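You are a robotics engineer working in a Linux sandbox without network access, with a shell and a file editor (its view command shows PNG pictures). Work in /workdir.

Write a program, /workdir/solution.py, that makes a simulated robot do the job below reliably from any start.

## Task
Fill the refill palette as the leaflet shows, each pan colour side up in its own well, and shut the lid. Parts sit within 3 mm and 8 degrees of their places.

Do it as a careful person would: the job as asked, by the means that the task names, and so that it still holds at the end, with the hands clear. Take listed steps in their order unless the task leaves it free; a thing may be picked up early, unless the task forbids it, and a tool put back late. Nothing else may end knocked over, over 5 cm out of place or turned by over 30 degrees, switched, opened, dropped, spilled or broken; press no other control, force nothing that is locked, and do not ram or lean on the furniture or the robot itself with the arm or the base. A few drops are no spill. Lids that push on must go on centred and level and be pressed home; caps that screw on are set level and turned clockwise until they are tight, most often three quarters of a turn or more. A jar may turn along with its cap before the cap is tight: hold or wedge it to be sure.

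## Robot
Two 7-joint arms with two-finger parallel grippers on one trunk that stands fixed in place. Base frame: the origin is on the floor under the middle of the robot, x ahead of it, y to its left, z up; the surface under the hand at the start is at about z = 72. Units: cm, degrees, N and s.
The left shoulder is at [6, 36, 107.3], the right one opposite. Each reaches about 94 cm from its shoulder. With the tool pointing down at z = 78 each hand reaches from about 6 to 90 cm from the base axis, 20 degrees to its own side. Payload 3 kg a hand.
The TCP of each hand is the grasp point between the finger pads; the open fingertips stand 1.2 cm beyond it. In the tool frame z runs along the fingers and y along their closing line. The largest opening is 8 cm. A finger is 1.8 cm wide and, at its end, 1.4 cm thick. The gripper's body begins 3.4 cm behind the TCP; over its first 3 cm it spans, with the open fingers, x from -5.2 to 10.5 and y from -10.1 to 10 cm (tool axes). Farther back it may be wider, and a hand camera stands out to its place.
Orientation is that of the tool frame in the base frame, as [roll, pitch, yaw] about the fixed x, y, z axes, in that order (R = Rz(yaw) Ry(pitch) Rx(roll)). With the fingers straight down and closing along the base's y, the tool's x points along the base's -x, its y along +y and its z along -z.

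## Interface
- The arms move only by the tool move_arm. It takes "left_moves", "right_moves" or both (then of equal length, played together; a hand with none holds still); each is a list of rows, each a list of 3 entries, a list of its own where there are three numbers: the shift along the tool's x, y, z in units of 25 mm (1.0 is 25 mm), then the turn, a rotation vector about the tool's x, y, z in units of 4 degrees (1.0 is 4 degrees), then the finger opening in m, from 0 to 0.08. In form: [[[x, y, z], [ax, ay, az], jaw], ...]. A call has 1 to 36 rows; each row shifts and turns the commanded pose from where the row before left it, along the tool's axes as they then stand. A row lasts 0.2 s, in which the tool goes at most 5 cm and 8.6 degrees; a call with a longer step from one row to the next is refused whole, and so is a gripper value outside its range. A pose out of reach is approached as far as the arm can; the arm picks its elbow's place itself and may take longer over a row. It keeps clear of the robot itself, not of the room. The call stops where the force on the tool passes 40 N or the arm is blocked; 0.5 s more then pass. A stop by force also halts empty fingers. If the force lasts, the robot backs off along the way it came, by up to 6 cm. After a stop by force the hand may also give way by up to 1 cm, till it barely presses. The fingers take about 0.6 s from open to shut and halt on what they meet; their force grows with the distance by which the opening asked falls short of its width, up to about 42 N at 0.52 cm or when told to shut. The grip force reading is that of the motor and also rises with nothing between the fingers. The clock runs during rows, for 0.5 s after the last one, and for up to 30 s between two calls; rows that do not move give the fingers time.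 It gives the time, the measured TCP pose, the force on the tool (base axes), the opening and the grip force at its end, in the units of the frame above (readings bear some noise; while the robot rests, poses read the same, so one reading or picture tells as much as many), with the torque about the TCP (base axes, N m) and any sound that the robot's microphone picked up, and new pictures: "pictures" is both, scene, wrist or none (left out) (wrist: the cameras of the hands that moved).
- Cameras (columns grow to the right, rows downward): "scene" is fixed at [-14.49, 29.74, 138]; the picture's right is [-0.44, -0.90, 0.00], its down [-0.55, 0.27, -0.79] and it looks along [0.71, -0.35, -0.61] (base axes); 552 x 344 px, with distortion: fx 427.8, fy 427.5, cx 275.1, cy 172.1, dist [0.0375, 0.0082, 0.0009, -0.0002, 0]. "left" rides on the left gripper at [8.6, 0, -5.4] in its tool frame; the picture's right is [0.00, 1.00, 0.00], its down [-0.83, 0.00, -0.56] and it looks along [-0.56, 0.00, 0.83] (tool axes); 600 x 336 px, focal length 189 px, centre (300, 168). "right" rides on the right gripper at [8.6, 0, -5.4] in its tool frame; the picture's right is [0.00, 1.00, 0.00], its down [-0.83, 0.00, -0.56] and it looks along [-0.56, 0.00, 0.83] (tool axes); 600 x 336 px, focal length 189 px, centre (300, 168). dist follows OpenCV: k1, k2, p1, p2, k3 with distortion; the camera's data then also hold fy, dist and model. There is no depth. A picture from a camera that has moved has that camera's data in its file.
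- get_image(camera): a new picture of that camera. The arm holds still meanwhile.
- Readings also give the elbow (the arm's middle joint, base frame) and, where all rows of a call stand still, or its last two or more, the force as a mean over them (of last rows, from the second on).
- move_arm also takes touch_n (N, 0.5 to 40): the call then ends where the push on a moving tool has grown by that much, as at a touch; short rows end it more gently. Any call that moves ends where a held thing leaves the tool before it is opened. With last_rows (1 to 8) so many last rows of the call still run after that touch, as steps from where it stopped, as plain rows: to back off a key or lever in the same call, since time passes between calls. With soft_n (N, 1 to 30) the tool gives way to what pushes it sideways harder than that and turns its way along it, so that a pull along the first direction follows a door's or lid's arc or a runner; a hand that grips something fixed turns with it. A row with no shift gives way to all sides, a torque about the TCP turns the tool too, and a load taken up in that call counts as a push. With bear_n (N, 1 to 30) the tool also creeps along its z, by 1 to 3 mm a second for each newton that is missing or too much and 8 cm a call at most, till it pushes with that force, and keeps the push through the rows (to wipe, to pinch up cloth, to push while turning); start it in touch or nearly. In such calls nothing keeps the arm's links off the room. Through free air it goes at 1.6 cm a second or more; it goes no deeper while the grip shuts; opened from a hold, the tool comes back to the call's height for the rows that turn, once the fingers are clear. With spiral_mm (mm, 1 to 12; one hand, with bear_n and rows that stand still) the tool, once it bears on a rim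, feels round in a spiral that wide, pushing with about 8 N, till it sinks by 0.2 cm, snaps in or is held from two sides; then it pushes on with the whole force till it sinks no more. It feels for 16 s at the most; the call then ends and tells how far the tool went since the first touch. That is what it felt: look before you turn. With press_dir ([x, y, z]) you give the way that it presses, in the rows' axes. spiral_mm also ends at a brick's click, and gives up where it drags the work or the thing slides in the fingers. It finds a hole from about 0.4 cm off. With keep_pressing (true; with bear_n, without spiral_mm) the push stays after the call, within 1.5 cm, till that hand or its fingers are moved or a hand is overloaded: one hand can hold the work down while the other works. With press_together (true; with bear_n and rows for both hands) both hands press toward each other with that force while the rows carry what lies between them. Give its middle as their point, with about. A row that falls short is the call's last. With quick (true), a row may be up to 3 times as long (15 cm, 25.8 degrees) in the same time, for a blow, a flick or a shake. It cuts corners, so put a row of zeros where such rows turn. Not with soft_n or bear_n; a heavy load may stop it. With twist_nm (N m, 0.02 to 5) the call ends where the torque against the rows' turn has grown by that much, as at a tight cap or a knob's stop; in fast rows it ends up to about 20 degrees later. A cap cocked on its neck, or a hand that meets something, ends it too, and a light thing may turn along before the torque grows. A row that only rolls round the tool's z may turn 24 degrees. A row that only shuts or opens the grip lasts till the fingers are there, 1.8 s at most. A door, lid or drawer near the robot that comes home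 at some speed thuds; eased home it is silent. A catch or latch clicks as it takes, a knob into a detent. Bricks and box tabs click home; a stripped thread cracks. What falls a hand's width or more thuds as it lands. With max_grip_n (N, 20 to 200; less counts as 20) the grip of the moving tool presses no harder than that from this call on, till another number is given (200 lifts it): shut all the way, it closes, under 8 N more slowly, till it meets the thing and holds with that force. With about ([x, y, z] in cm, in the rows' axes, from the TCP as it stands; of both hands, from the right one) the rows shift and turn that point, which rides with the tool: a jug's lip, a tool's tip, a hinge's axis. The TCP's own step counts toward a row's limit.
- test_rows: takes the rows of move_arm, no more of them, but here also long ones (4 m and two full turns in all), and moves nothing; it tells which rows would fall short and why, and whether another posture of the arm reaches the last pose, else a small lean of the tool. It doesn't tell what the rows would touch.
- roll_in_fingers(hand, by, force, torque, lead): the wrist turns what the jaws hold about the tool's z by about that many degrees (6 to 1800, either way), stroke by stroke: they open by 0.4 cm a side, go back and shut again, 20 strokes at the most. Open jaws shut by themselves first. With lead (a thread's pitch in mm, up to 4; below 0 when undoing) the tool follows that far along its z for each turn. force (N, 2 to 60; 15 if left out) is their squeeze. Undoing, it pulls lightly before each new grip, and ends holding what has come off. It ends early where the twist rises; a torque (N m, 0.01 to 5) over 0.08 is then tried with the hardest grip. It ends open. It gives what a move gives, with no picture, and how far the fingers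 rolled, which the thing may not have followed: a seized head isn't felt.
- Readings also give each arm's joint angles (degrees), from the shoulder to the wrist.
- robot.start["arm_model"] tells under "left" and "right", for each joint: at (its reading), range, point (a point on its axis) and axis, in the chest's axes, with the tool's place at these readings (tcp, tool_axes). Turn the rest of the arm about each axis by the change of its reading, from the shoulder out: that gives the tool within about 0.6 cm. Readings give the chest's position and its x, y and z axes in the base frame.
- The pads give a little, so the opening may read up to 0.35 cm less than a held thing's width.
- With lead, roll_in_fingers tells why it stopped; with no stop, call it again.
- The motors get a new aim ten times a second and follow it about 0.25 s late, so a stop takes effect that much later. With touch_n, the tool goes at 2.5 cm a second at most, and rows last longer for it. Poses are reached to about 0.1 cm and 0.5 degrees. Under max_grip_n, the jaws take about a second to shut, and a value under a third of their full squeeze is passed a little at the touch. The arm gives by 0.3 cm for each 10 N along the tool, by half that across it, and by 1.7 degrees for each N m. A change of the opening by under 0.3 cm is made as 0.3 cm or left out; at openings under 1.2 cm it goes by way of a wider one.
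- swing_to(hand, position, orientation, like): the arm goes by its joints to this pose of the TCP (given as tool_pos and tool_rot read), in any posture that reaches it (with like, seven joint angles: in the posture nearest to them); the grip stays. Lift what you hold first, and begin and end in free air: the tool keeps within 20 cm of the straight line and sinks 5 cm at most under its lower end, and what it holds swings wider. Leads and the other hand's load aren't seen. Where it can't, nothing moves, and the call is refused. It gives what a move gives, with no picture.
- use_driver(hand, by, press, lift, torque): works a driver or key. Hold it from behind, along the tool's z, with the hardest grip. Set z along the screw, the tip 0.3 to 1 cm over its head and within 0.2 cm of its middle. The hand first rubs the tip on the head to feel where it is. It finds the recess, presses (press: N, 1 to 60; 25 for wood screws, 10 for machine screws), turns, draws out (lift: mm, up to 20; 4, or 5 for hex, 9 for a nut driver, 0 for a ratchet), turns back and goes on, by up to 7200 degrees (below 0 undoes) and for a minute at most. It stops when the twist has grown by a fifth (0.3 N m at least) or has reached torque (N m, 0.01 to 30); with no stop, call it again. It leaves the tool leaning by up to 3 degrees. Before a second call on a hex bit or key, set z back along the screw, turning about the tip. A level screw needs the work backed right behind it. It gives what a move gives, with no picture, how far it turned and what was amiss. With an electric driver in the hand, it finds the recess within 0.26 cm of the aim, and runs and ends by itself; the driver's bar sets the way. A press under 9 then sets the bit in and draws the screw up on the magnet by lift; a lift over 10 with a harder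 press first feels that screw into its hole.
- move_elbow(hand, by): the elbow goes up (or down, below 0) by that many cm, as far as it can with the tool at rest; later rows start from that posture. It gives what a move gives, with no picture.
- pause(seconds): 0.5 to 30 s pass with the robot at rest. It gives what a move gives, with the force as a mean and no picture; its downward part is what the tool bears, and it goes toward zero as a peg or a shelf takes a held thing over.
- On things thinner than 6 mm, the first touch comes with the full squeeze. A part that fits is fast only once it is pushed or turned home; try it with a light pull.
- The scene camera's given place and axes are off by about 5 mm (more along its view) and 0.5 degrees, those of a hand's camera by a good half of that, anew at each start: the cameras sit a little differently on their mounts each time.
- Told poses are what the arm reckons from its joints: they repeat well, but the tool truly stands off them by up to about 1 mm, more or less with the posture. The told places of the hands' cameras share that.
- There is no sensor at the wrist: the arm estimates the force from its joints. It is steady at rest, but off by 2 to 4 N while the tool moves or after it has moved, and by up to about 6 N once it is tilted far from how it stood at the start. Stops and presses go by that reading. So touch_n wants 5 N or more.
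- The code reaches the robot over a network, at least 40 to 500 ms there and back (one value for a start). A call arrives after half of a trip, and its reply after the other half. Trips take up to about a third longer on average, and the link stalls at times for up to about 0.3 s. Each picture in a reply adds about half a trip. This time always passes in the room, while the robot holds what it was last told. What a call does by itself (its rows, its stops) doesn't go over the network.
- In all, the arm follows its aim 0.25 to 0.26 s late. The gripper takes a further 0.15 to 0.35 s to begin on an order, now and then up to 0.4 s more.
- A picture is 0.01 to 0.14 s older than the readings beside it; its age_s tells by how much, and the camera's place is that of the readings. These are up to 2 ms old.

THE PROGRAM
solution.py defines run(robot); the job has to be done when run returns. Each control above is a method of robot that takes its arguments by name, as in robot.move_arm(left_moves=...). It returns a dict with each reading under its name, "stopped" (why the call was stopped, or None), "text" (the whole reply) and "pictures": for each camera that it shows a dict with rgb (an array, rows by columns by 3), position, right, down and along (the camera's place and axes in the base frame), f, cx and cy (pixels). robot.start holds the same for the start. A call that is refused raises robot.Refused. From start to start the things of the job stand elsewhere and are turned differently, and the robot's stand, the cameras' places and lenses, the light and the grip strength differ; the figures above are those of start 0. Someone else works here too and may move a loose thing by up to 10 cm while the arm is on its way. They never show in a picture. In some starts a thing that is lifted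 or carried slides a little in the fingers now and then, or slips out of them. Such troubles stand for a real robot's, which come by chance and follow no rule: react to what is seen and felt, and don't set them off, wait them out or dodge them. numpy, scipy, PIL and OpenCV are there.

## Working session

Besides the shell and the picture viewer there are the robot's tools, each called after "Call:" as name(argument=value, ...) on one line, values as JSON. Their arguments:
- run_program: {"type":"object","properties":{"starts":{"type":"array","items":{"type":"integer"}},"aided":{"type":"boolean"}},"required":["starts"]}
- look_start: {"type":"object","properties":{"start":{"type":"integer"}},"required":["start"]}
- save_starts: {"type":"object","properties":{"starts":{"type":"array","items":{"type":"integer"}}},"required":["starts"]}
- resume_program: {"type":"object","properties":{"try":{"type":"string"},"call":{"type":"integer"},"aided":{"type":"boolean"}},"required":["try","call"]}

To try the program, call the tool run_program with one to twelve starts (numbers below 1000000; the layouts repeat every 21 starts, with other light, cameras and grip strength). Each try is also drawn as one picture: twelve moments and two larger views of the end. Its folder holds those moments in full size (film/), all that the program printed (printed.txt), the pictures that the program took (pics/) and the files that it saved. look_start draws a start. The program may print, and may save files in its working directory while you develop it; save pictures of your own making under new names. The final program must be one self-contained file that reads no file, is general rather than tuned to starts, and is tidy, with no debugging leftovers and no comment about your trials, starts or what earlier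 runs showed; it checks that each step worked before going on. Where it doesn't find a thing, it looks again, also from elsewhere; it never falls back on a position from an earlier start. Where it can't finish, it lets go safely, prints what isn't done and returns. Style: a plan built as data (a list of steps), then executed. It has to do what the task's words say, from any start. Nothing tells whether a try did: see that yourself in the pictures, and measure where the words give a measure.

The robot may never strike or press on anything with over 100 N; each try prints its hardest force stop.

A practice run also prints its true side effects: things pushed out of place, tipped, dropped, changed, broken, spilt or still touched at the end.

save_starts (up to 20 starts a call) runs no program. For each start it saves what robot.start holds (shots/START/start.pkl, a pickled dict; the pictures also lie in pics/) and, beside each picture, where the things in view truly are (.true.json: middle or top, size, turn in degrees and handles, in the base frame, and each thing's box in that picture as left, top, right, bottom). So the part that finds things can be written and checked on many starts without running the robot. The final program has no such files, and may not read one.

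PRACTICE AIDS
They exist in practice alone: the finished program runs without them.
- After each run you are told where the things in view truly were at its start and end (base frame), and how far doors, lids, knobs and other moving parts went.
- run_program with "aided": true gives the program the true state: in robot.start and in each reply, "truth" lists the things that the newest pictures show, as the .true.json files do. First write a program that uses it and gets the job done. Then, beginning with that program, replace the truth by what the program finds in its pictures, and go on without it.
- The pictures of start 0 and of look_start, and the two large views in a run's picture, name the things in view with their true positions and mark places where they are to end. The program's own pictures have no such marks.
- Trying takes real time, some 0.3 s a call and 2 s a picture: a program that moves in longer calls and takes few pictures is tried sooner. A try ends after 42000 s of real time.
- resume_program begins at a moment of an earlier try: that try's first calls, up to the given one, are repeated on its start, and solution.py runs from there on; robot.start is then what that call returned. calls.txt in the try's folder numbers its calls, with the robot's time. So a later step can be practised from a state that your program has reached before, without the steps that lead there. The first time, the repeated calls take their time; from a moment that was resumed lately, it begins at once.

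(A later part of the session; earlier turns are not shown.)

```bash
cd /workdir && cat src/p1.py src/p4.py
```

```text
"""Fill the refill palette and shut its lid.

Units are cm and degrees. A "spot" is (x, y, z, yaw) of a thing. The palette's
own frame has its origin in the middle of the tray and +y toward the hinge.
"""
import copy
from collections import Counter
from dataclasses import dataclass, replace
from functools import partial
from itertools import product

import cv2
import numpy as np
from scipy import ndimage
from scipy.optimize import least_squares, linear_sum_assignment
from scipy.sparse import csr_matrix
from scipy.sparse.csgraph import dijkstra
from scipy.spatial import ConvexHull, cKDTree
from scipy.spatial.transform import Rotation, Slerp

# ------------------------------------------------------------------ the things

TABLE = 72.0
FLOOR = TABLE + 0.65                   # floor of the wells
DECK = TABLE + 1.15                    # top of the tray
TRAY = np.array([12.8, 7.6])           # half sizes of the tray
TRAY_COLOUR = np.array([192.0, 171.0, 150.0])
STICK_COLOUR = (55, 52, 49)
TIN_COLOUR = np.array([150.0, 148.0, 142.0])    # a pan's underside, where it does not glint
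TABLE_SHADE = 0.75                     # brightness of the table against the tray
LID_LENGTH, LID_DEPTH, LID_TAB = 15.2, 0.9, 0.9
PUSH_RADIUS = 13.8                     # from the hinge to where the fingertips push the lid
FINGERTIPS = np.array([0.9, 1.42])     # half sizes of the shut fingertips
LEAFLET_WIDTH, LEAFLET_LENGTH, LEAFLET_LEAN = 42.0, 30.0, 30.0


@dataclass(frozen=True)
class Shape:
    name: str
    half: tuple       # half length and half width
    face: tuple       # the same for its plain face
    height: float
    period: float     # the turn after which it looks the same; 0 for any
    chip: float       # half size of the colour chip in its well


SQUARE = Shape("square", (1.3, 1.3), (1.18, 1.18), 1.0, 90.0, 0.52)
ROUND = Shape("round", (1.8, 1.8), (1.68, 1.68), 1.0, 0.0, 0.72)
STICK = Shape("stick", (4.2, 0.45), (2.9, 0.45), 0.9, 180.0, 0.0)


@dataclass(frozen=True)
class Well:
    name: str
    shape: Shape
    place: tuple
    colour: tuple


def row_of_wells(shape, pitch, y, colours):
    middle = (len(colours) - 1) / 2
    return [Well(name, shape, ((i - middle) * pitch, y), colour)
            for i, (name, colour) in enumerate(colours.items())]


# The leaflet's layout, in the leaflet's order of work.
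WELLS = (
    row_of_wells(SQUARE, 4.1, 5.2, {
        "white pan": (225, 217, 206), "yellow pan": (224, 200, 66), "orange pan": (215, 115, 55),
        "red pan": (180, 57, 58), "pink pan": (210, 134, 158), "brown pan": (91, 63, 52)})
    + row_of_wells(SQUARE, 4.1, 1.2, {
        "green pan": (75, 139, 61), "teal pan": (59, 169, 165), "blue pan": (56, 75, 164),
        "purple pan": (121, 66, 140), "grey pan": (139, 137, 134), "black pan": (51, 49, 46)})
    + row_of_wells(STICK, 11.6, -6.2, {"first applicator": STICK_COLOUR, "second applicator": STICK_COLOUR})
    + row_of_wells(ROUND, 5.8, -3.0, {
        "highlighter": (231, 214, 175), "rose blush": (210, 90, 123),
        "peach blush": (227, 138, 87), "bronzer": (140, 84, 55)}))
CHIPPED = [well for well in WELLS if well.shape.chip]

# -------------------------------------------------------------------- geometry

ORIGIN, LEVEL = np.zeros(3), np.eye(3)


def turned(axis, degrees):
    """Rotation matrices about 'x', 'y' or 'z', for any array of angles."""
    angle = np.radians(degrees)
    i = "xyz".index(axis)
    j, k = (i + 1) % 3, (i + 2) % 3
    matrix = np.zeros(np.shape(angle) + (3, 3))
    matrix[..., i, i] = 1
    matrix[..., j, j] = matrix[..., k, k] = np.cos(angle)
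    matrix[..., k, j] = np.sin(angle)
    matrix[..., j, k] = -np.sin(angle)
    return matrix


def wrap(angle, period=360.0):
    """The angle's equivalent nearest to zero; a period of 0 makes all angles alike."""
    return (angle + period / 2) % period - period / 2 if period else angle * 0.0


def bearing(vectors):
    return np.degrees(np.arctan2(vectors[..., 1], vectors[..., 0]))


def unit(vectors):
    return vectors / np.maximum(np.linalg.norm(vectors, axis=-1, keepdims=True), 1e-9)


def to_world(spot, local):
    """Points given in a spot's frame, with or without a height, in the base frame."""
    local = np.asarray(local, float)
    return local @ turned("z", spot[3]).T[:local.shape[-1]] + spot[:3]


def to_local(spot, points):
    return (np.asarray(points)[..., :3] - spot[:3]) @ turned("z", spot[3])


def spot_in(spot, place, z):
    """The spot at a place of another spot's frame, at height z."""
    return np.array([*to_world(spot, place)[:2], z, spot[3]])


def at_height(spot, z):
    return np.array([spot[0], spot[1], z, spot[3]])


def apart(a, b):
    return float(np.hypot(a[0] - b[0], a[1] - b[1]))


def outline(half, circular=False):
    """Points and outward normals along an outline, in four runs of equal length."""
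    quarter = np.linspace(-1, 1, 12)
    if circular:
        angle = np.radians((np.arange(4)[:, None] * 90 + quarter * 41.25).ravel())
        normals = np.c_[np.cos(angle), np.sin(angle)]
        return normals * half[0], normals
    normals = np.repeat([[1.0, 0], [0, 1], [-1, 0], [0, -1]], len(quarter), axis=0)
    along = normals[:, ::-1] * [-1, 1] * np.tile(quarter, 4)[:, None]
    return normals * half + along * (np.array(half) - 0.15), normals


@dataclass
class Box:
    middle: np.ndarray
    axes: np.ndarray
    half: np.ndarray

    @classmethod
    def spanning(cls, origin, axes, low, high):
        low, high = np.array(low, float), np.array(high, float)
        return cls(origin + axes @ (low + high) / 2, axes, (high - low) / 2)

    @classmethod
    def standing(cls, spot, half):
        """From the table up to the spot's height."""
        return cls.spanning(spot[:3], turned("z", spot[3]), (-half[0], -half[1], TABLE - spot[2]), (*half, 0))

    def distance(self, points):
        beyond = np.abs((points - self.middle) @ self.axes) - self.half
        return np.linalg.norm(np.maximum(beyond, 0), axis=-1) + np.minimum(beyond.max(-1), 0)

    def corners(self):
        signs = np.array([(x, y, z) for x in (-1, 1) for y in (-1, 1) for z in (-1, 1)])
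        return self.middle + (signs * self.half) @ self.axes.T


def lid_frame(palette, angle):
    """The hinge's middle, and axes along the hinge, from the lid's free edge to the hinge and out of its top."""
    return to_world(at_height(palette, DECK), (0, TRAY[1])), turned("z", palette[3]) @ turned("x", -angle)


def lid_box(palette, angle):
    return Box.spanning(*lid_frame(palette, angle), (-TRAY[0], -LID_LENGTH, 0), (TRAY[0], 0, LID_DEPTH))


def lid_boxes(palette, angle):
    """The pane, the four bars of its frame and the tab."""
    frame, x, y, z = lid_frame(palette, angle), TRAY[0], -LID_LENGTH, LID_DEPTH
    return [Box.spanning(*frame, low, high) for low, high in (
        ((-x, y, z - 0.25), (x, 0, z)), ((-x, y, 0), (x, y + 0.4, z)), ((-x, -0.4, 0), (x, 0, z)),
        ((-x, y, 0), (0.4 - x, 0, z)), ((x - 0.4, y, 0), (x, 0, z)), ((-1.7, y - LID_TAB, 0.3), (1.7, y, z)))]


def lid_pushes(palette, angles, heading, slant=0.0):
    """Poses at which shut fingertips lead the lid through these angles.

    They point down, but under the angle `slant` they lean along with the lid, so that they reach in under its tab.
    """
    side = np.sign(angles[0] - angles[-1])    # 1 from behind the lid, -1 from before it
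    rim, lean = LID_LENGTH + LID_TAB, np.maximum(slant - angles, 0)
    reach = np.interp(angles + lean, (5, 35), (rim - 0.4, PUSH_RADIUS))    # the catch is pressed at the very edge
    radii = np.c_[np.linspace(reach, rim, 24).T, np.tile((LID_LENGTH, rim), (len(angles), 1))]
    depths = np.r_[np.full(24, LID_DEPTH), 0, 0.3]
    cos, sin = np.cos(np.radians(angles + lean))[:, None], np.sin(np.radians(angles + lean))[:, None]
    back, up = depths * sin - radii * cos, radii * sin + depths * cos
    tip = up[:, :1]
    if side < 0:
        tip = np.minimum(tip, up[:, -2:-1])
        tip += (up[:, -1:] - 0.65 - tip) * np.interp(angles, (8, 30), (1, 0))[:, None]    # clear of the tray's edge
    finger = np.abs(turned("z", heading - palette[3])[1, :2]) @ FINGERTIPS
    y = side * (np.where(up >= tip, side * back, -np.inf).max(1) + finger)
    tcps = (turned("x", lean) @ np.c_[0 * y, y, tip + 1.2][..., None])[..., 0] + (0, TRAY[1], 0)
    return np.c_[to_world(at_height(palette, DECK), tcps), np.full(len(y), heading),
                 lean * np.sign(wrap(heading - palette[3]))]


def leaflet_axes(yaw):
    """Along the foot, up the sheet and out of its printed side."""
    return turned("z", yaw) @ turned("x", 90 - LEAFLET_LEAN)


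def leaflet_box(foot, thickness):
    return Box.spanning(foot[:3], leaflet_axes(foot[3]),
                        (-LEAFLET_WIDTH / 2, 0, -thickness), (LEAFLET_WIDTH / 2, LEAFLET_LENGTH, 0))


def apart_all(points, spot):
    return np.linalg.norm(points[:, :2] - spot[:2], axis=1)
# ---------------------------------------------------------------------- grasps

HOVER = 3.7        # height of an empty hand over its grasp
LIFT = 2.7         # height of a carried part over the table
BITE = 0.42        # how far the fingers reach down a part that goes into a well
FETCH_BITE = 0.72  # the same for a part that is only moved on the table
ROOM = 0.55        # the least clearance at a grasp
UPENDED = -32.0    # the hand's tilt when it stands a pan on its edge
AIM = 0.05         # a held part sits this much farther from the camera than it seems
FEELING = [(0, 0), (0.13, 0), (-0.13, 0), (0, 0.13), (0, -0.13), (0.27, 0), (-0.27, 0), (0.42, 0), (-0.42, 0), (0, 0)]


@dataclass(frozen=True)
class Grip:
    """How the fingers sit on a part."""
    tilt: float
    shift: float    # of the TCP toward the camera's side
    bite: float

    def poses(self, tops, headings):
        """The hand's poses on a part whose top's middle is at `tops`."""
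        tops, heading = np.broadcast_arrays(np.asarray(tops, float)[..., :3], np.asarray(headings, float)[..., None])
        heading, tilt = heading[..., 0], np.radians(self.tilt)
        tcp = tops + turned("z", heading) @ [self.shift, 0, 1.2 * np.cos(tilt) + 0.9 * abs(np.sin(tilt)) - self.bite]
        return np.concatenate([tcp, heading[..., None], np.full_like(heading, self.tilt)[..., None]], -1)

    def upended(self, shape, places, heading):
        """The poses at which the hand, leaning the other way, stands a pan so that it will topple onto `places`."""
        swing, thickness = self.tilt - UPENDED, shape.height / 2
        centre = (-shape.half[0] - thickness, 0, TABLE + np.abs(turned("y", swing)[2]) @ (*shape.half, thickness))
        tcp = centre + turned("y", swing) @ self.poses((0, 0, thickness), 0)[:3]
        return np.c_[places[:, :2], np.zeros((len(places), 3))] + (*(turned("z", heading) @ tcp), heading, UPENDED)

    def load(self, shape):
        """Points, as balls in the tool's frame, along the sides of a part that is held like this."""
        x, y = shape.half
        balls = rods(*[((-x, side * y, -0.3), (x, side * y, -0.3), 0.0) for side in (-1, 1)])
        pose = self.poses(np.zeros(3), 0)
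        return np.c_[(balls[:, :3] - pose[:3]) @ tool_axes(pose), balls[:, 3]]


@dataclass
class Move:
    """One way to take a part and bring it somewhere."""
    cost: float
    hand: Arm
    grip: Grip
    skew: float       # of the jaws against the part's sides
    source: np.ndarray
    target: np.ndarray


@dataclass
class Hold:
    """A part in the fingers."""
    well: Well
    move: Move
    spot: np.ndarray    # relative to the hand


SEATING_GRIPS = [Grip(tilt, shift, BITE) for tilt, shift in (
    (0, 0), (0, 0.4), (-4, 0.4), (-8, 0.4), (-6, 0), (6, 0), (12, 0))]
FETCH_GRIPS = [Grip(tilt, 0, FETCH_BITE) for tilt in (0, -10, -18, 10, 20, 28, 35, 42, 50, 58)]
STRAY_GRIPS = SEATING_GRIPS + [Grip(tilt, 0, bite)
                               for tilt in (0, -8, 10, 20, 35) for bite in (0.8, 0.6, 0.45, 0.3, 0.15)]
DIAGONAL = 45      # the skew at which a square pan is held by two corners; other skewed parts turn as the jaws shut
SKEWS = {SQUARE: (0, -8, 8, DIAGONAL), ROUND: (0,), STICK: (0, -12, 12, -28, 28, -42, 42, -55, 55, -64, 64)}
TURNING_GRIPS = {SQUARE: Grip(50, -0.85, 0.75), ROUND: Grip(50, -0.35, 0.75)}
TOPPLING_GRIPS = [Grip(tilt, 0, 0.7) for tilt in (0, 15, 30, 45)]


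def raised(poses, by=HOVER):
    return poses + np.array([0, 0, by, 0, 0])


def headings_on(period, yaw):
    """All headings that differ from the yaw by whole periods; without a period, every 15 degrees."""
    period = period or 15.0
    return np.arange(yaw % period - 180, 420, period)


def opening_for(shape, skew=0.0):
    """How wide the jaws come down around a part."""
    cos, sin = np.cos(np.radians(skew)), abs(np.sin(np.radians(skew)))
    return 2 * min(shape.half[1] * cos + shape.half[0] * sin, (shape.half[1] + FINGERTIPS[0] * sin) / cos) + 1.1


def grasp_costs(arm, poses, boxes, opening):
    """What speaks against coming straight down to each pose; infinite where it cannot be done."""
    room, slack = arm.check(poses, boxes, opening)
    for lift in (HOVER / 2, HOVER):
        usable = room > ROOM
        if usable.any():
            above = arm.check(raised(poses[usable], lift), boxes, opening)
            room[usable], slack[usable] = np.minimum((room[usable], slack[usable]), above)
    costs = 6 / np.clip(room, ROOM, 2.5) + np.maximum(15 - slack, 0) / 4
    return np.where(room > ROOM, costs + arm.misgivings(poses), np.inf)
```

```bash
cd /workdir && cat src/p5.py && cat sim.py && cat t33.py
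```

```text
# ------------------------------------------------------------------- the hands


SHORE = 5.0    # how far the table is taken to go on beyond the things on it
GUARD = 8.0    # the push, in N, at which a hand stops where it may meet something


class Trouble(Exception):
    """A step did not go as planned."""


class Slipped(Trouble):
    """A well's part has left the fingers near a place."""

    def __init__(self, well, place):
        super().__init__("the part slipped out")
        self.well, self.place = well, place


class Hand(Arm):
    """One arm of the robot, with its gripper and its camera."""

    def __init__(self, name, robot):
        super().__init__(name, robot.start)
        self.robot = robot
        self.mount = np.zeros(6)
        self.calibrated = False
        self.jaw = 8.0
        self.hold = None
        self.clicks = 0
        self.startled = False   # by a touch that was not planned
        self.note(robot.start)

    def note(self, reading):
        self.reading = reading
        self.axes = Rotation.from_euler("xyz", reading[f"{self.name}_tool_rot"], degrees=True).as_matrix()
        self.width = reading[f"{self.name}_width"]
        self.clicks += "click" in (reading.get("heard") or "")
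        tcp = np.array(reading[f"{self.name}_tool_pos"], float)
        outward = np.degrees(np.arctan2(*(tcp - self.shoulder)[1::-1]))
        about = 180 + outward + self.side * reading[f"{self.name}_joint angles"][6]
        heading = np.degrees(np.arctan2(self.axes[0, 1], -self.axes[1, 1]))
        self.pose = np.array([*tcp, about + wrap(heading - about), np.degrees(np.arcsin(self.axes[2, 0]))])
        if self.hold and (self.width < 0.4 or "left the tool" in (reading["stopped"] or "")):
            well, self.hold = self.hold.well, None
            log('SLIP', well.name, self.pose, reading['stopped'], reading['time_s'])  #DBG
            raise Slipped(well, at_height(self.pose, DECK))

    def rows_through(self, poses):
        """The rows that lead through these poses; the step to the first one is parted if it is long."""
        turn = Rotation.from_matrix([self.axes, tool_axes(poses[0])])
        size = max(np.degrees((turn[0].inv() * turn[1]).magnitude()) / 8.4, np.linalg.norm((poses[0] - self.pose)[:3]) / 4.9)
        shares = np.arange(int(size) + 1) / (int(size) + 1)
        tcps = np.vstack([self.pose + shares[:, None] * (poses[0] - self.pose), poses])[:, :3]
        axes = np.concatenate([Slerp((0, 1), turn)(shares).as_matrix(), tool_axes(poses)])
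        shifts = np.einsum("nij,ni->nj", axes[:-1], np.diff(tcps, axis=0)) / 2.5
        turns = Rotation.from_matrix(axes[:-1].transpose(0, 2, 1) @ axes[1:]).as_rotvec(degrees=True) / 4
        return [[shift, turn, self.jaw / 100] for shift, turn in zip(shifts.tolist(), turns.tolist())]

    def play(self, poses, **options):
        """Go through poses that lie one row apart. Returns why the arm stopped, if it did."""
        stopped = None
        for first in range(0, len(poses), 30):
            part = poses[first:first + 30]
            self.note(self.robot.move_arm(**{f"{self.name}_moves": self.rows_through(part)}, **options))
            stopped = self.reading["stopped"] or ("it fell short" if effort(self.pose, part[-1]) > 2.5 else None)
            if stopped:
                break
        log('play', self.name, len(poses), self.pose, 'err', self.pose - poses[-1], self.width, self.reading[self.name + '_wrist_force'], self.reading['stopped'], 't', self.reading['time_s'], 'sw', self.chain(np.array([self.reading[self.name + '_joint angles']]))[1][0], 'ey', self.reading[self.name + '_elbow'][1], 'twist', self.links(self.pose[None], self.axes[None]) and self.reading[self.name + '_joint angles'][6] - self.expected_roll[0], self.reading.get('heard') or '')  #DBG
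        return stopped

    def straight(self, goal, step=1.0, **options):
        return self.play(np.vstack([between(self.pose, goal, step)[1:-1], goal]), **options)

    def lead(self, goal, step=1.0, **options):
        """Go straight to a pose where nothing should be in the way."""
        self.expect_free(self.straight(goal, step, **options), goal)

    def expect_free(self, stopped, goal):
        if stopped:
            self.mishaps.append(goal)
            self.startled = True
            raise Trouble(f"the {self.name} hand was stopped: {stopped}")

    def back_out(self, trail):
        """Go back along a trail on which the arm was stopped, and keep off that place from now on."""
        last = np.argmin(effort(self.pose, trail))
        self.bumps += list(trail[last:last + 3])
        back = trail[max(last - 8, 0):max(last, 1)][::-1]
        self.play(np.vstack([between(self.pose, back[0], 1.0)[1:], back]), touch_n=2 * GUARD)

    def settle(self, goal, tolerance):
        """Take out what friction in the joints has left over."""
        for _ in range(3):
            if effort(self.pose, goal) < tolerance:
                break
            self.lead(goal, touch_n=GUARD)

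    def travel(self, goal, boxes, inland=None):
        """Go to a pose around the boxes, slowly where they are near; a part is carried where `inland` is over 0."""
        ends = np.array([self.pose, goal])
        load = self.hold.move.grip.load(self.hold.well.shape) if self.hold else ()
        least = min(self.check(ends, [], self.width)[1].min() - 2, 0)
        bumps = [bump for bump in self.bumps if effort(ends, bump).min() > 4]
        shore = min(inland(ends).min() - 1.5, -SHORE) if self.hold else None

        def room(poses):
            clear = inland(poses) - shore if self.hold else np.full(len(poses), np.inf)
            for bump in bumps:
                clear = np.minimum(clear, effort(poses, bump) - 2.5)
            over = clear > -3
            if over.any():
                clear[over] = np.minimum(clear[over], self.check(poses[over], boxes, self.width, load, least)[0])
            return clear

        way = find_way(room, self.pose, goal, self.hold is not None)
        if way is None:
            self.mishaps.append(goal)
            raise Trouble(f"the {self.name} hand finds no way")
        log('way', np.array(way).round(1).tolist(), 'ends', room(ends))  #DBG
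        trail, poses = [self.pose], []
        for a, b in zip([self.pose] + way, way):
            fine = between(a, b, 0.2)
            pace = np.clip(1.5 * ndimage.minimum_filter1d(room(fine), 41), 1.0, 3.0 if self.hold else 4.2)
            rows = np.maximum(effort(a, b) / pace, np.abs(b - a)[3:].sum() / 7.5)
            clock = np.r_[0, np.cumsum(rows[1:] / (len(fine) - 1))] if len(fine) > 1 else np.zeros(1)
            shares = np.interp(np.linspace(0, clock[-1], int(clock[-1]) + 2), clock, np.linspace(0, 1, len(fine)))
            poses += [a + share * (b - a) for share in shares[1:]] + [b]
        while poses:
            count = self.mind_elbow(poses)
            stopped = self.play(np.array(poses[:count]))
            trail, poses = trail + poses[:count], poses[count:]
            if stopped:
                self.back_out(np.array(trail))
            self.expect_free(stopped, goal)
        self.settle(goal, 0.5)
        if effort(self.pose, goal) > 1.0:
            self.mishaps.append(goal)
            raise Trouble(f"the {self.name} hand fell short")

    def mind_elbow(self, poses):
        """Set the elbow so that it stays where it belongs along these rows. Returns for how many it will."""
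        now = np.array(self.reading[f"{self.name}_joint angles"], float)
        postures, poses = now[None], np.vstack([self.pose, poses])
        strains = self.elbow_strain(postures, poses)
        if strains.max() > 1:
            postures = np.vstack([now, self.swivelled(now, np.linspace(-0.9, 0.9, 7) * SWIVEL)])
            strains = self.elbow_strain(postures, poses)
        lasting = np.cumprod(strains <= 1, axis=1).sum(1)
        best = np.argmax(lasting - np.minimum(strains.max(1), 3) / 4)
        if best:
            log('elbow', self.chain(postures)[1].round(1), lasting, strains.max(1), best, postures[best] - now)  #DBG
            self.swing_elbow(postures[0], postures[best])
        return max(lasting[best], 4)

    def swing_elbow(self, now, wanted):
        """Change the posture with the tool at rest; a wide swing lets the tool dip, so near the table it is parted."""
        first, last = self.chain(np.array([now, wanted]))[1]
        parts = int(np.abs(wanted - now).max() / 16) + 1 if self.pose[2] < TABLE + 7 else 1
        place = {"position": self.reading[f"{self.name}_tool_pos"], "orientation": self.reading[f"{self.name}_tool_rot"]}
        for posture in self.swivelled(now, np.linspace(first, last, parts + 1)[1:]):
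            before = self.pose  #DBG
            self.note(self.robot.swing_to(hand=self.name, like=posture.tolist(), **place))
            log('swung', parts, self.pose - before, self.reading[self.name + '_joint angles'] - posture, self.reading['stopped'], self.reading['time_s'])  #DBG
            self.expect_free(self.reading["stopped"], self.pose)

    def set_jaws(self, opening, shift=ORIGIN):
        """Open or shut the fingers and wait for them; 0 grips gently. Meanwhile the hand shifts, in its own axes."""
        self.jaw = opening
        for first in (shift, ORIGIN, ORIGIN):
            before = self.width
            rows = [[np.divide(step, 2.5).tolist(), [0, 0, 0], opening / 100] for step in [first] + [ORIGIN] * 3]
            self.note(self.robot.move_arm(**{f"{self.name}_moves": rows}, max_grip_n=20))
            log('jaws', opening, self.width, self.reading[self.name + '_grasp_force'], self.reading['stopped'], self.pose)  #DBG
            gripping = opening == 0 and self.reading[f"{self.name}_grasp_force"] > 14
            if gripping or abs(self.width - opening) < 0.15 or abs(self.width - before) < 0.03:
                break

    def look(self, spare=0.0):
        """A new view; `spare` uncovers that much more between the fingers."""
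        picture = self.robot.get_image(camera=self.name)["pictures"][self.name]
        return View(picture, self.width + spare, self.mount)

    def from_world(self, spot):
        """A level thing's spot relative to the hand."""
        return np.r_[(spot[:3] - self.pose[:3]) @ self.axes, spot[3] - self.pose[3]]

    def to_world(self, held):
        return np.r_[self.pose[:3] + self.axes @ held[:3], held[3] + self.pose[3]]


def looking(target, headings, tilt, distance):
    """Poses whose camera has the target at that distance, in the free part of its picture."""
    poses = np.array([(0, 0, 0, heading, tilt) for heading in headings], float)
    poses[:, :3] = target[:3] - tool_axes(poses) @ (CAMERA + distance * unit(CAMERA_AXES @ [0, -0.15, 1]))
    return poses

"""Kinematic dry run of the plan: python sim.py layout[:seed] ..."""
from dev0 import *
class FakeHand(Hand):
    def play(s,poses,**o):
        P=np.array(poses); s.rows_through(P[:30]); s.pose=P[-1].copy(); s.axes=tool_axes(s.pose)
        if s.hold: s.top=max(s.top,P[:,2].max()); s.carried+=len(P)
        s.rows+=len(P)
    def mind_elbow(s,p): return len(p)
    def set_jaws(s,o,shift=None): s.jaw=s.width=o
class Sim(Job):
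    def take(s,well,move):
        h=move.hand; s.go(h,raised(move.source),opening_for(well.shape,move.skew)); h.straight(move.source)
        h.set_jaws(2*well.shape.half[1]*(1.38 if move.skew==DIAGONAL else 1)); h.top=0; h.carried=0
        h.hold=Hold(well,move,h.from_world(s.loose[well])*[1,0,1,0]-[0,0,0,DIAGONAL*(move.skew==DIAGONAL)]); h.lead(raised(move.source,LIFT))
    def note(s,tag,h): s.line.append(tag+('^%d'%(h.top-76) if h.top>79 else '')+('~%d'%h.carried if h.carried>60 else ''))
    def set_down(s,h,pose):
        w,m=h.hold.well,h.hold.move; loc=to_local(s.palette,s.loose[w])[:2]
        s.go(h,raised(pose,LIFT),but=w); h.straight(pose); s.loose[w]=at_height(h.to_world(h.hold.spot),TABLE+w.shape.height); s.let_go(h,h.width+1.1)
        s.note('[%s %s t%d%s]'%(w.name[:4],h.name[0],m.grip.tilt,' k%d'%m.skew if m.skew else ''),h)
    def seat(s,w,m):
        h=m.hand; s.take(w,m); s.go(h,raised(m.target,LIFT+TABLE-FLOOR),but=w); h.straight(m.target); s.let_go(h,h.width+.3); del s.loose[w]; s.seated.add(w); s.note(h.name[0],h)
    def leave_lid(s,h,away):
        h.straight(h.pose+away); h.straight(raised(h.pose,HOVER+1)); middle=(lid_box(s.palette,s.lid).middle+s.palette[:3])/2
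        s.look_around(np.maximum(middle,(-np.inf,-np.inf,DECK+3)),2,(26,32)); s.line.append('L%d'%s.lid)
    def survey(s): s.line.append('SURVEY')
    def find_again(s,w): raise Trouble('lost')
FakeHand.look=lambda s,*a: None
def make(w):
    j=world_job(w,w['run']); j.__class__=Sim; j.line=[]; j.lid_open=j.lid
    for h in j.hands: h.__class__=FakeHand; h.pose=h.rest.copy(); h.axes=tool_axes(h.pose); h.top=h.carried=h.rows=0
    return j
def shuffle(j,seed,W):
    """parts at random places, as in the real layouts"""
    rng=np.random.default_rng(seed); j.loose={}; pool=[(WN[n.split()[0]].shape is SQUARE,s) for w in W.values() for n,s in w['loose'].items()]
    solid=j.upright()+j.tray_boxes()+j.clutter
    for w in WELLS:
        while True:
            sq,s=pool[rng.integers(len(pool))]; s=np.r_[s[:2]+rng.normal(size=2),TABLE+w.shape.height,rng.uniform(0,180)]
            if sq!=(w.shape is SQUARE) and rng.random()<.8: continue
            pts=to_world(s,[(x*(w.shape.half[0]-w.shape.half[1]),0) for x in (-1,0,1)])
            if min(b.distance(pts).min() for b in solid+[j.part_box(o,p) for o,p in j.loose.items()])>w.shape.half[1]+GAP and j.inland(s[None])[0]>-1: break
        j.loose[w]=s
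    j.safe_places=np.vstack([j.safe_places,[s[:2] for s in j.loose.values()]])
GAP=2.5
def dry(j):
    bad=0
    for step in PLAN[3:]:
        if step.aim==CHECK:
            j.look_around(j.palette,4); continue
        if step.action is Job.shut_lid: step=replace(step,action=lambda j:j.leave_lid(j.push_lid(0.)[0],np.zeros(5)))
        LOG.clear(); r=_attempt(j,step); T=[l.split(' well ')[-1].replace('the ','') for l in LOG if 'TROUBLE' in l]
        if T: j.line.append('{%s%dx %s}'%('FAIL ' if r else '',len(T),T[-1][-40:]))
        if r:
            bad+=1; w=step.arguments[0] if step.arguments else None
            if w in j.loose: j.line.append(str(j.loose[w].round(1))+str(to_local(j.palette,j.loose[w])[:2].round(1)))
    return bad
import dev0; _attempt=dev0._attempt
if __name__=='__main__':
    W=pickle.load(open('v/worlds4.pkl','rb'))
    for a in sys.argv[1:]:
        k,*seed=map(int,a.split(':')); j=make(W[k]); t=time.time()
        if seed: shuffle(j,seed[0],W)
        dry(j); print(a,re.sub(r'(?<=[lr]) (?=[lr](?: |$))','',' '.join(j.line)),'%.0fs'%(time.time()-t),flush=True)
from sim import *
W=pickle.load(open('v/worlds4.pkl','rb'))
for k,w in W.items():
    j=make(w); out=[]
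    for now,to in ((112,16),(16,55),(3.3,55),(55,112)):
        c,h,p=j.lid_way(now,to); out.append('%s %4.1f h%4d t%3d'%(h.name[0],c,p[0,3],p[0,4]))
    print('%2d'%k,round(j.palette[3]),' | '.join(out))
p=lid_pushes(np.array([0,0,FLOOR,0]),np.array([3.3,8,16,30,48,55]),90,48); print(p)
tips=p[:,None,:3]+np.array([(.9,0,1.2),(-.9,0,1.2)])@tool_axes(p).transpose(0,2,1); print(tips[...,1:].reshape(-1,4))
```

```bash
cd /workdir && cat src/p3.py
```

```text
# -------------------------------------------------------------- the arm's room
#
# A pose of a hand is (x, y, z, heading, tilt): the TCP, the heading of the side
# that bears the camera, and how far that side is raised.


def tool_axes(poses):
    poses = np.asarray(poses, float)
    return turned("z", poses[..., 3]) @ np.diag([1.0, -1, -1]) @ turned("y", poses[..., 4])


def rods(*parts):
    """Balls (x, y, z, radius) along rods that are given as (end, end, radius)."""
    balls = []
    for a, b, radius in parts:
        count = int(np.ceil(np.linalg.norm(np.subtract(b, a)) / max(radius, 0.9))) + 1
        balls += [(*point, radius) for point in np.linspace(a, b, count)]
    return np.array(balls)


HAND_BALLS = rods(
    ((0, -8.2, -5.5), (0, 8.2, -5.5), 2.1), ((0, -8.2, -8.2), (0, 8.2, -8.2), 2.1),
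    *[((x, y, -4.3), (x, y, -9.4), 1.0) for x in (-1.2, 1.2) for y in (-9.3, 9.3)],
    *[((-4.6, -1.2, z), (-4.6, 1.2, z), 0.65) for z in (-4.8, -6.0, -7.2)],
    ((2, 0, -7), (8, 0, -6.6), 1.3), ((9.4, -0.4, -6.3), (9.4, 0.4, -6.3), 1.9),
    ((0, 0, -13), (0, 0, -23), 4.7), ((-3, 3, -13.2), (-4.4, 4.4, -13.2), 2.9))
FINGER_BALLS = rods(*[((x, y, 0.85), (x, y, -0.8), 0.35) for x in (-0.55, 0.55) for y in (0.35, 1.1)],
                    ((0, 1.0, -1.4), (0, 1.7, -3.0), 1.0))


SWIVEL = 13.0         # how far the elbow may swing out of the arm's upright plane
ELBOW_LIMIT = -36.5   # a wall runs close along the robot's right side
WALL = Box.spanning(ORIGIN, LEVEL, (-60, -90, 0), (140, -48, 200))


class Arm:
    """What an arm reaches and where its links are, with the elbow up."""

    def __init__(self, name, start):
        model = start["arm_model"][name]
        joints = np.array(model["point"], float)
        self.name = name
        self.side = 1 if name == "left" else -1
        self.shoulder = joints[0] + start["chest position"]
        self.model = (np.array(model["at"], float), np.vstack([joints, model["tcp"]]) + start["chest position"],
                      unit(np.array(model["axis"], float)))
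        self.upper, self.lower, _ = np.linalg.norm(joints[[3, 4, 6]] - joints[[0, 3, 4]], axis=1)
        across = np.cross(model["axis"][5], model["axis"][6])
        self.offset = abs((joints[6] - joints[4]) @ across)
        self.stem = abs((model["tcp"] - joints[4]) @ model["axis"][6])
        self.crook = np.arccos(abs(unit(joints[4] - joints[3]) @ model["axis"][4]))
        self.roll_range = model["range"][6]
        self.rest = np.array([34.0, self.side * 35.0, 114.0, 180.0, 0.0])
        self.mishaps = []   # poses that did not work out
        self.bumps = []     # poses at which the arm ran into something

    def misgivings(self, poses):
        """An extra cost for poses like those that did not work out."""
        return sum(8.0 * (effort(poses, mishap) < HOVER + 1.5) for mishap in self.mishaps)

    def chain(self, postures):
        """For rows of joint angles: the elbow, its swivel out of the arm's upright plane, and the Jacobian."""
        angles, points, axes = self.model
        points, axes = np.tile(points, (len(postures), 1, 1)), np.tile(axes, (len(postures), 1, 1))
        for k, angle in enumerate((postures - angles).T):
            turn = Rotation.from_rotvec(-axes[:, k] * angle[:, None], degrees=True).as_matrix()
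            points[:, k + 1:] = (points[:, k + 1:] - points[:, k, None]) @ turn + points[:, k, None]
            axes[:, k + 1:] = axes[:, k + 1:] @ turn
        line, elbow = unit(points[:, 4] - self.shoulder), points[:, 3] - self.shoulder
        up = unit([0, 0, 1] - line * line[:, 2:])
        swivel = np.degrees(np.arctan2(self.side * (np.cross(up, line) * elbow).sum(1), (up * elbow).sum(1)))
        jacobian = np.concatenate([np.cross(axes, points[:, 7:] - points[:, :7]) / 100, axes], 2).transpose(0, 2, 1)
        return points[:, 3], swivel, jacobian

    def swivelled(self, posture, swivels):
        """The postures that leave the tool where it is, with the elbow at these swivels."""
        postures = np.tile(posture, (len(swivels), 1))
        for _ in range(25):
            _, swivel, jacobian = self.chain(postures)
            idle = np.linalg.svd(jacobian)[2][:, -1]
            rate = self.chain(postures + idle)[1] - swivel
            postures += idle * np.clip((swivels - swivel) / rate, -4, 4)[:, None]
        return postures

    def elbow_strain(self, postures, poses):
        """For each posture and each row, how far the elbow will be from where it belongs; over 1 is too far."""
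        axes = tool_axes(poses)
        turns = Rotation.from_matrix(axes[1:] @ axes[:-1].transpose(0, 2, 1)).as_rotvec()
        strains = []
        for twist in np.c_[np.diff(poses[:, :3], axis=0) / 100, turns]:
            for _ in range(2):
                elbow, swivel, jacobian = self.chain(postures)
                postures = postures + np.degrees(np.linalg.pinv(jacobian) @ twist) / 2
            strains.append(np.maximum(np.abs(swivel) / SWIVEL, 1 - (elbow[:, 1] - ELBOW_LIMIT) / 4))
        return np.transpose(strains)

    def links(self, poses, axes):
        """Balls along the wrist and the forearm, and by how many degrees (or the like) each pose is within reach."""
        down = axes[..., 2]
        knuckle = poses[:, :3] - self.stem * down
        level = unit((knuckle - self.shoulder) * [1, 1, 0])
        forearm = unit(level + [0, 0, -0.3])
        for _ in range(4):
            aim = forearm + 0.25 * level + [0, 0, 0.12]
            outward = unit(aim - (aim * down).sum(-1, keepdims=True) * down)
            wrist = knuckle - self.offset * outward
            span = np.linalg.norm(wrist - self.shoulder, axis=-1, keepdims=True)
            line = (wrist - self.shoulder) / span
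            bend = self.crook + np.arccos(np.clip(
                (self.lower ** 2 + span ** 2 - self.upper ** 2) / (2 * self.lower * span), -1, 1))
            forearm = line * np.cos(bend) - unit([0, 0, 1] - line * line[:, 2:]) * np.sin(bend)
        expected = poses[:, 3] - 180 - np.degrees(np.arctan2(level[:, 1], level[:, 0]))
        roll = np.degrees(np.arctan2(-(outward * axes[..., 1]).sum(-1), -(outward * axes[..., 0]).sum(-1)))
        roll = self.side * (expected + wrap(roll - expected))
        pitch = np.degrees(np.arctan2((forearm * outward).sum(-1), (forearm * down).sum(-1)))
        slack = np.min([roll - self.roll_range[0] - 10, self.roll_range[1] - 10 - roll, pitch, 160 - pitch,
                        (self.upper + self.lower - 0.5 - span[:, 0]) * 8, (span[:, 0] - 27) * 4,
                        ((outward * level).sum(-1) - 0.3) * 100], 0)
        centres = []
        for twist in np.radians([-20, 0, 20]):   # the elbow may stand a little to one side
            out = outward * np.cos(twist) + np.cross(outward, down) * np.sin(twist)
            wrist, bulge = knuckle - self.offset * out, np.cross(out, down)
            centres += [wrist + k * bulge for k in (0, 4, 8)] + [wrist + 4 * out]
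            centres += [wrist - k * forearm + max(0, 7 - k / 4) * bulge for k in (6, 12, 18, 24, 30)]
        self.expected_roll = roll  #DBG
        return np.stack(centres, 1), 5.2, slack

    def check(self, poses, boxes, openings, load=(), least=0.0):
        """For each pose the clearance to the boxes and the joints' slack; with less than `least` it is out of reach."""
        poses = np.atleast_2d(poses)
        fingers = np.vstack([FINGER_BALLS + [0, opening / 2, 0, -0.35]   # the camera guides the fingers closely
                             for opening in np.atleast_1d(openings)])
        balls = np.vstack([HAND_BALLS, fingers, fingers * [1, -1, 1, 1], np.reshape(load, (-1, 4))])
        axes = tool_axes(poses)
        links, thickness, slack = self.links(poses, axes)
        centres = np.concatenate([poses[:, None, :3] + balls[:, :3] @ axes.transpose(0, 2, 1), links], 1)
        radii = np.r_[balls[:, 3], np.full(links.shape[1], thickness)]
        low, high = (centres - radii[:, None]).min(1), (centres + radii[:, None]).max(1)
        body = np.r_[:len(HAND_BALLS), len(balls):len(radii)]
        room = np.minimum((centres[:, body, 2] - radii[body]).min(1) - TABLE, 5.0)
        for box in boxes:
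            extent = np.abs(box.axes) @ box.half + 5.0
            near = (slack > least) & (low < box.middle + extent).all(1) & (high > box.middle - extent).all(1)
            if near.any():
                room[near] = np.minimum(room[near], (box.distance(centres[near]) - radii).min(1))
        return np.where(slack > least, room, -np.inf), slack


def effort(a, b):
    """How far it is from pose to pose, with turns counted as the hand's ends feel them."""
    change = np.asarray(b) - a
    return np.linalg.norm(change[..., :3], axis=-1) + 0.2 * np.linalg.norm(change[..., 3:], axis=-1)


def between(a, b, step):
    return np.linspace(a, b, int(np.ceil(effort(a, b) / step)) + 1)


def lattice(ends):
    """Poses all over the table, at the height and the lean of these ends."""
    axes = np.arange(22, 92, 1.5), np.arange(-32, 56, 1.5), ends[:, 2].max(), np.arange(-105, 420, 15), ends[0, 4]
    return np.stack(np.meshgrid(*axes), -1).reshape(-1, 5)


def scatter(ends, count):
    """Random poses about, between and over two ends."""
    dice = np.random.default_rng(count)
    near = dice.integers(2, size=count)
    shares = dice.random((count, 2)) * (dice.random((count, 2)) < 0.5)
    poses = ends[near] + shares[:, [0, 0, 0, 1, 1]] * (ends[1 - near] - ends[near])
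    poses[:, :2] += dice.normal(size=(count, 2)) * dice.choice([0, 3, 10, 18, 18], (count, 1))
    poses[:, 0] = np.maximum(poses[:, 0], 22)    # not in among the robot's own parts
    poses[:, 2] = np.minimum(poses[:, 2] + dice.choice([0, 0, 0, 2, 4, 8, 14, 20, 26], count), 116)
    poses[:, 3] += dice.normal(size=count) * dice.choice([0, 0, 30, 60], count)
    return np.unique(poses, axis=0)


# The tries at a way: the poses that it may pass, and the least room along it, widest first.
LOW_SEARCH = (lattice, (1.5, 1.0))
FREE_SEARCHES = [(partial(scatter, count=250), (1.5,)), (partial(scatter, count=2500), (1.5, 1.0, 0.7))]


def cheapest_chain(nodes, passable, cost):
    """The cheapest chain of nodes from the first to the second; links are tested only when they promise well."""
    tree = cKDTree(nodes * (1, 1, 1, 0.13, 0.13))
    links = [(np.arange(len(near))[:, None] * len(nodes) + near).ravel() for near in (
        tree.query(tree.data[:some], min(count, len(nodes)))[1] for some, count in ((None, 21), (2, 300)))]
    a, b = np.unique(np.sort(np.divmod(np.concatenate(links), len(nodes)), 0), axis=1)
    costs, tested = cost(nodes[a], nodes[b]), a == b
    while True:
        graph = csr_matrix((costs, (a, b)), (len(nodes),) * 2)
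        (out, back), (_, onward) = dijkstra(graph, directed=False, indices=(0, 1), return_predecessors=True)
        if np.isinf(out[1]):
            return None
        chain = [0]
        while chain[-1] != 1:
            chain.append(onward[chain[-1]])
        used = np.isin(a, chain) & ((onward[a] == b) | (onward[b] == a)) & np.isin(b, chain)
        if tested[used].all():
            return nodes[chain]
        promise = np.where(tested, np.inf, costs + np.minimum(out[a] + back[b], out[b] + back[a]) - used)
        batch = np.argsort(promise)[:50 + len(nodes) // 50]
        costs[batch[~passable(nodes[a[batch]], nodes[b[batch]])]] = np.inf
        tested[batch] = True


def straightened(chain, passable):
    """The poses of a chain after its first, less those that can be left out."""
    way = []
    while len(chain) > 1:
        chain = chain[1 + np.flatnonzero(np.r_[True, passable(chain[0], chain[1:])[1:]])[-1]:]
        way.append(chain[0])
    return way


def find_way(room, start, goal, carrying):
    """Poses that lead from start to goal, with `room(poses)` left all along; None if there are none.

    A hand that carries stays low where it can, so that what slips out has no far way to fall.
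    """
    ends = np.array([start, goal], float)
    end_room = np.maximum(room(ends), -3.0) - 0.25

    def passable(a, b, margin):
        """For pairs of poses, by halving; only close to an end in a tight place may the way be as tight."""
        a, b = np.broadcast_arrays(np.atleast_2d(a), np.atleast_2d(b))
        free = np.ones(len(a), bool)
        for parts in 2 ** np.arange(1, 9):
            unsure = free & (effort(a, b) > 0.6 * parts)
            if unsure.any():
                shares = np.arange(1, parts, 2)[:, None] / parts
                poses = (a[unsure, None] + shares * (b - a)[unsure, None]).reshape(-1, 5)
                gone = effort(poses[:, None], ends)
                need = np.maximum(end_room + 0.08 * gone, np.minimum(end_room + 0.4 * gone, 0.4))
                need = np.minimum(need.min(1), margin)
                free[unsure] = (room(poses) > need).reshape(-1, len(shares)).all(1)
        return free

    def cost(a, b):
        rise = np.maximum((a[:, 2] + b[:, 2]) / 2 - ends[:, 2].min(), 0)
        return (effort(a, b) + 3) * (1 + carrying * rise)

    if passable(start, goal, 1.5):
        return [goal]
    for spread, margins in [LOW_SEARCH] * carrying + FREE_SEARCHES:
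        nodes = spread(ends)
        clear = np.concatenate([room(some) for some in np.array_split(nodes, len(nodes) // 5000 + 1)])
        for margin in margins:
            usable = nodes[(clear > margin + 0.1) & (effort(nodes[:, None], ends).min(1) > 0)]
            chain = cheapest_chain(np.vstack([ends, usable]), partial(passable, margin=margin), cost)
            if chain is not None:
                return straightened(chain, partial(passable, margin=margin))
    return None
```

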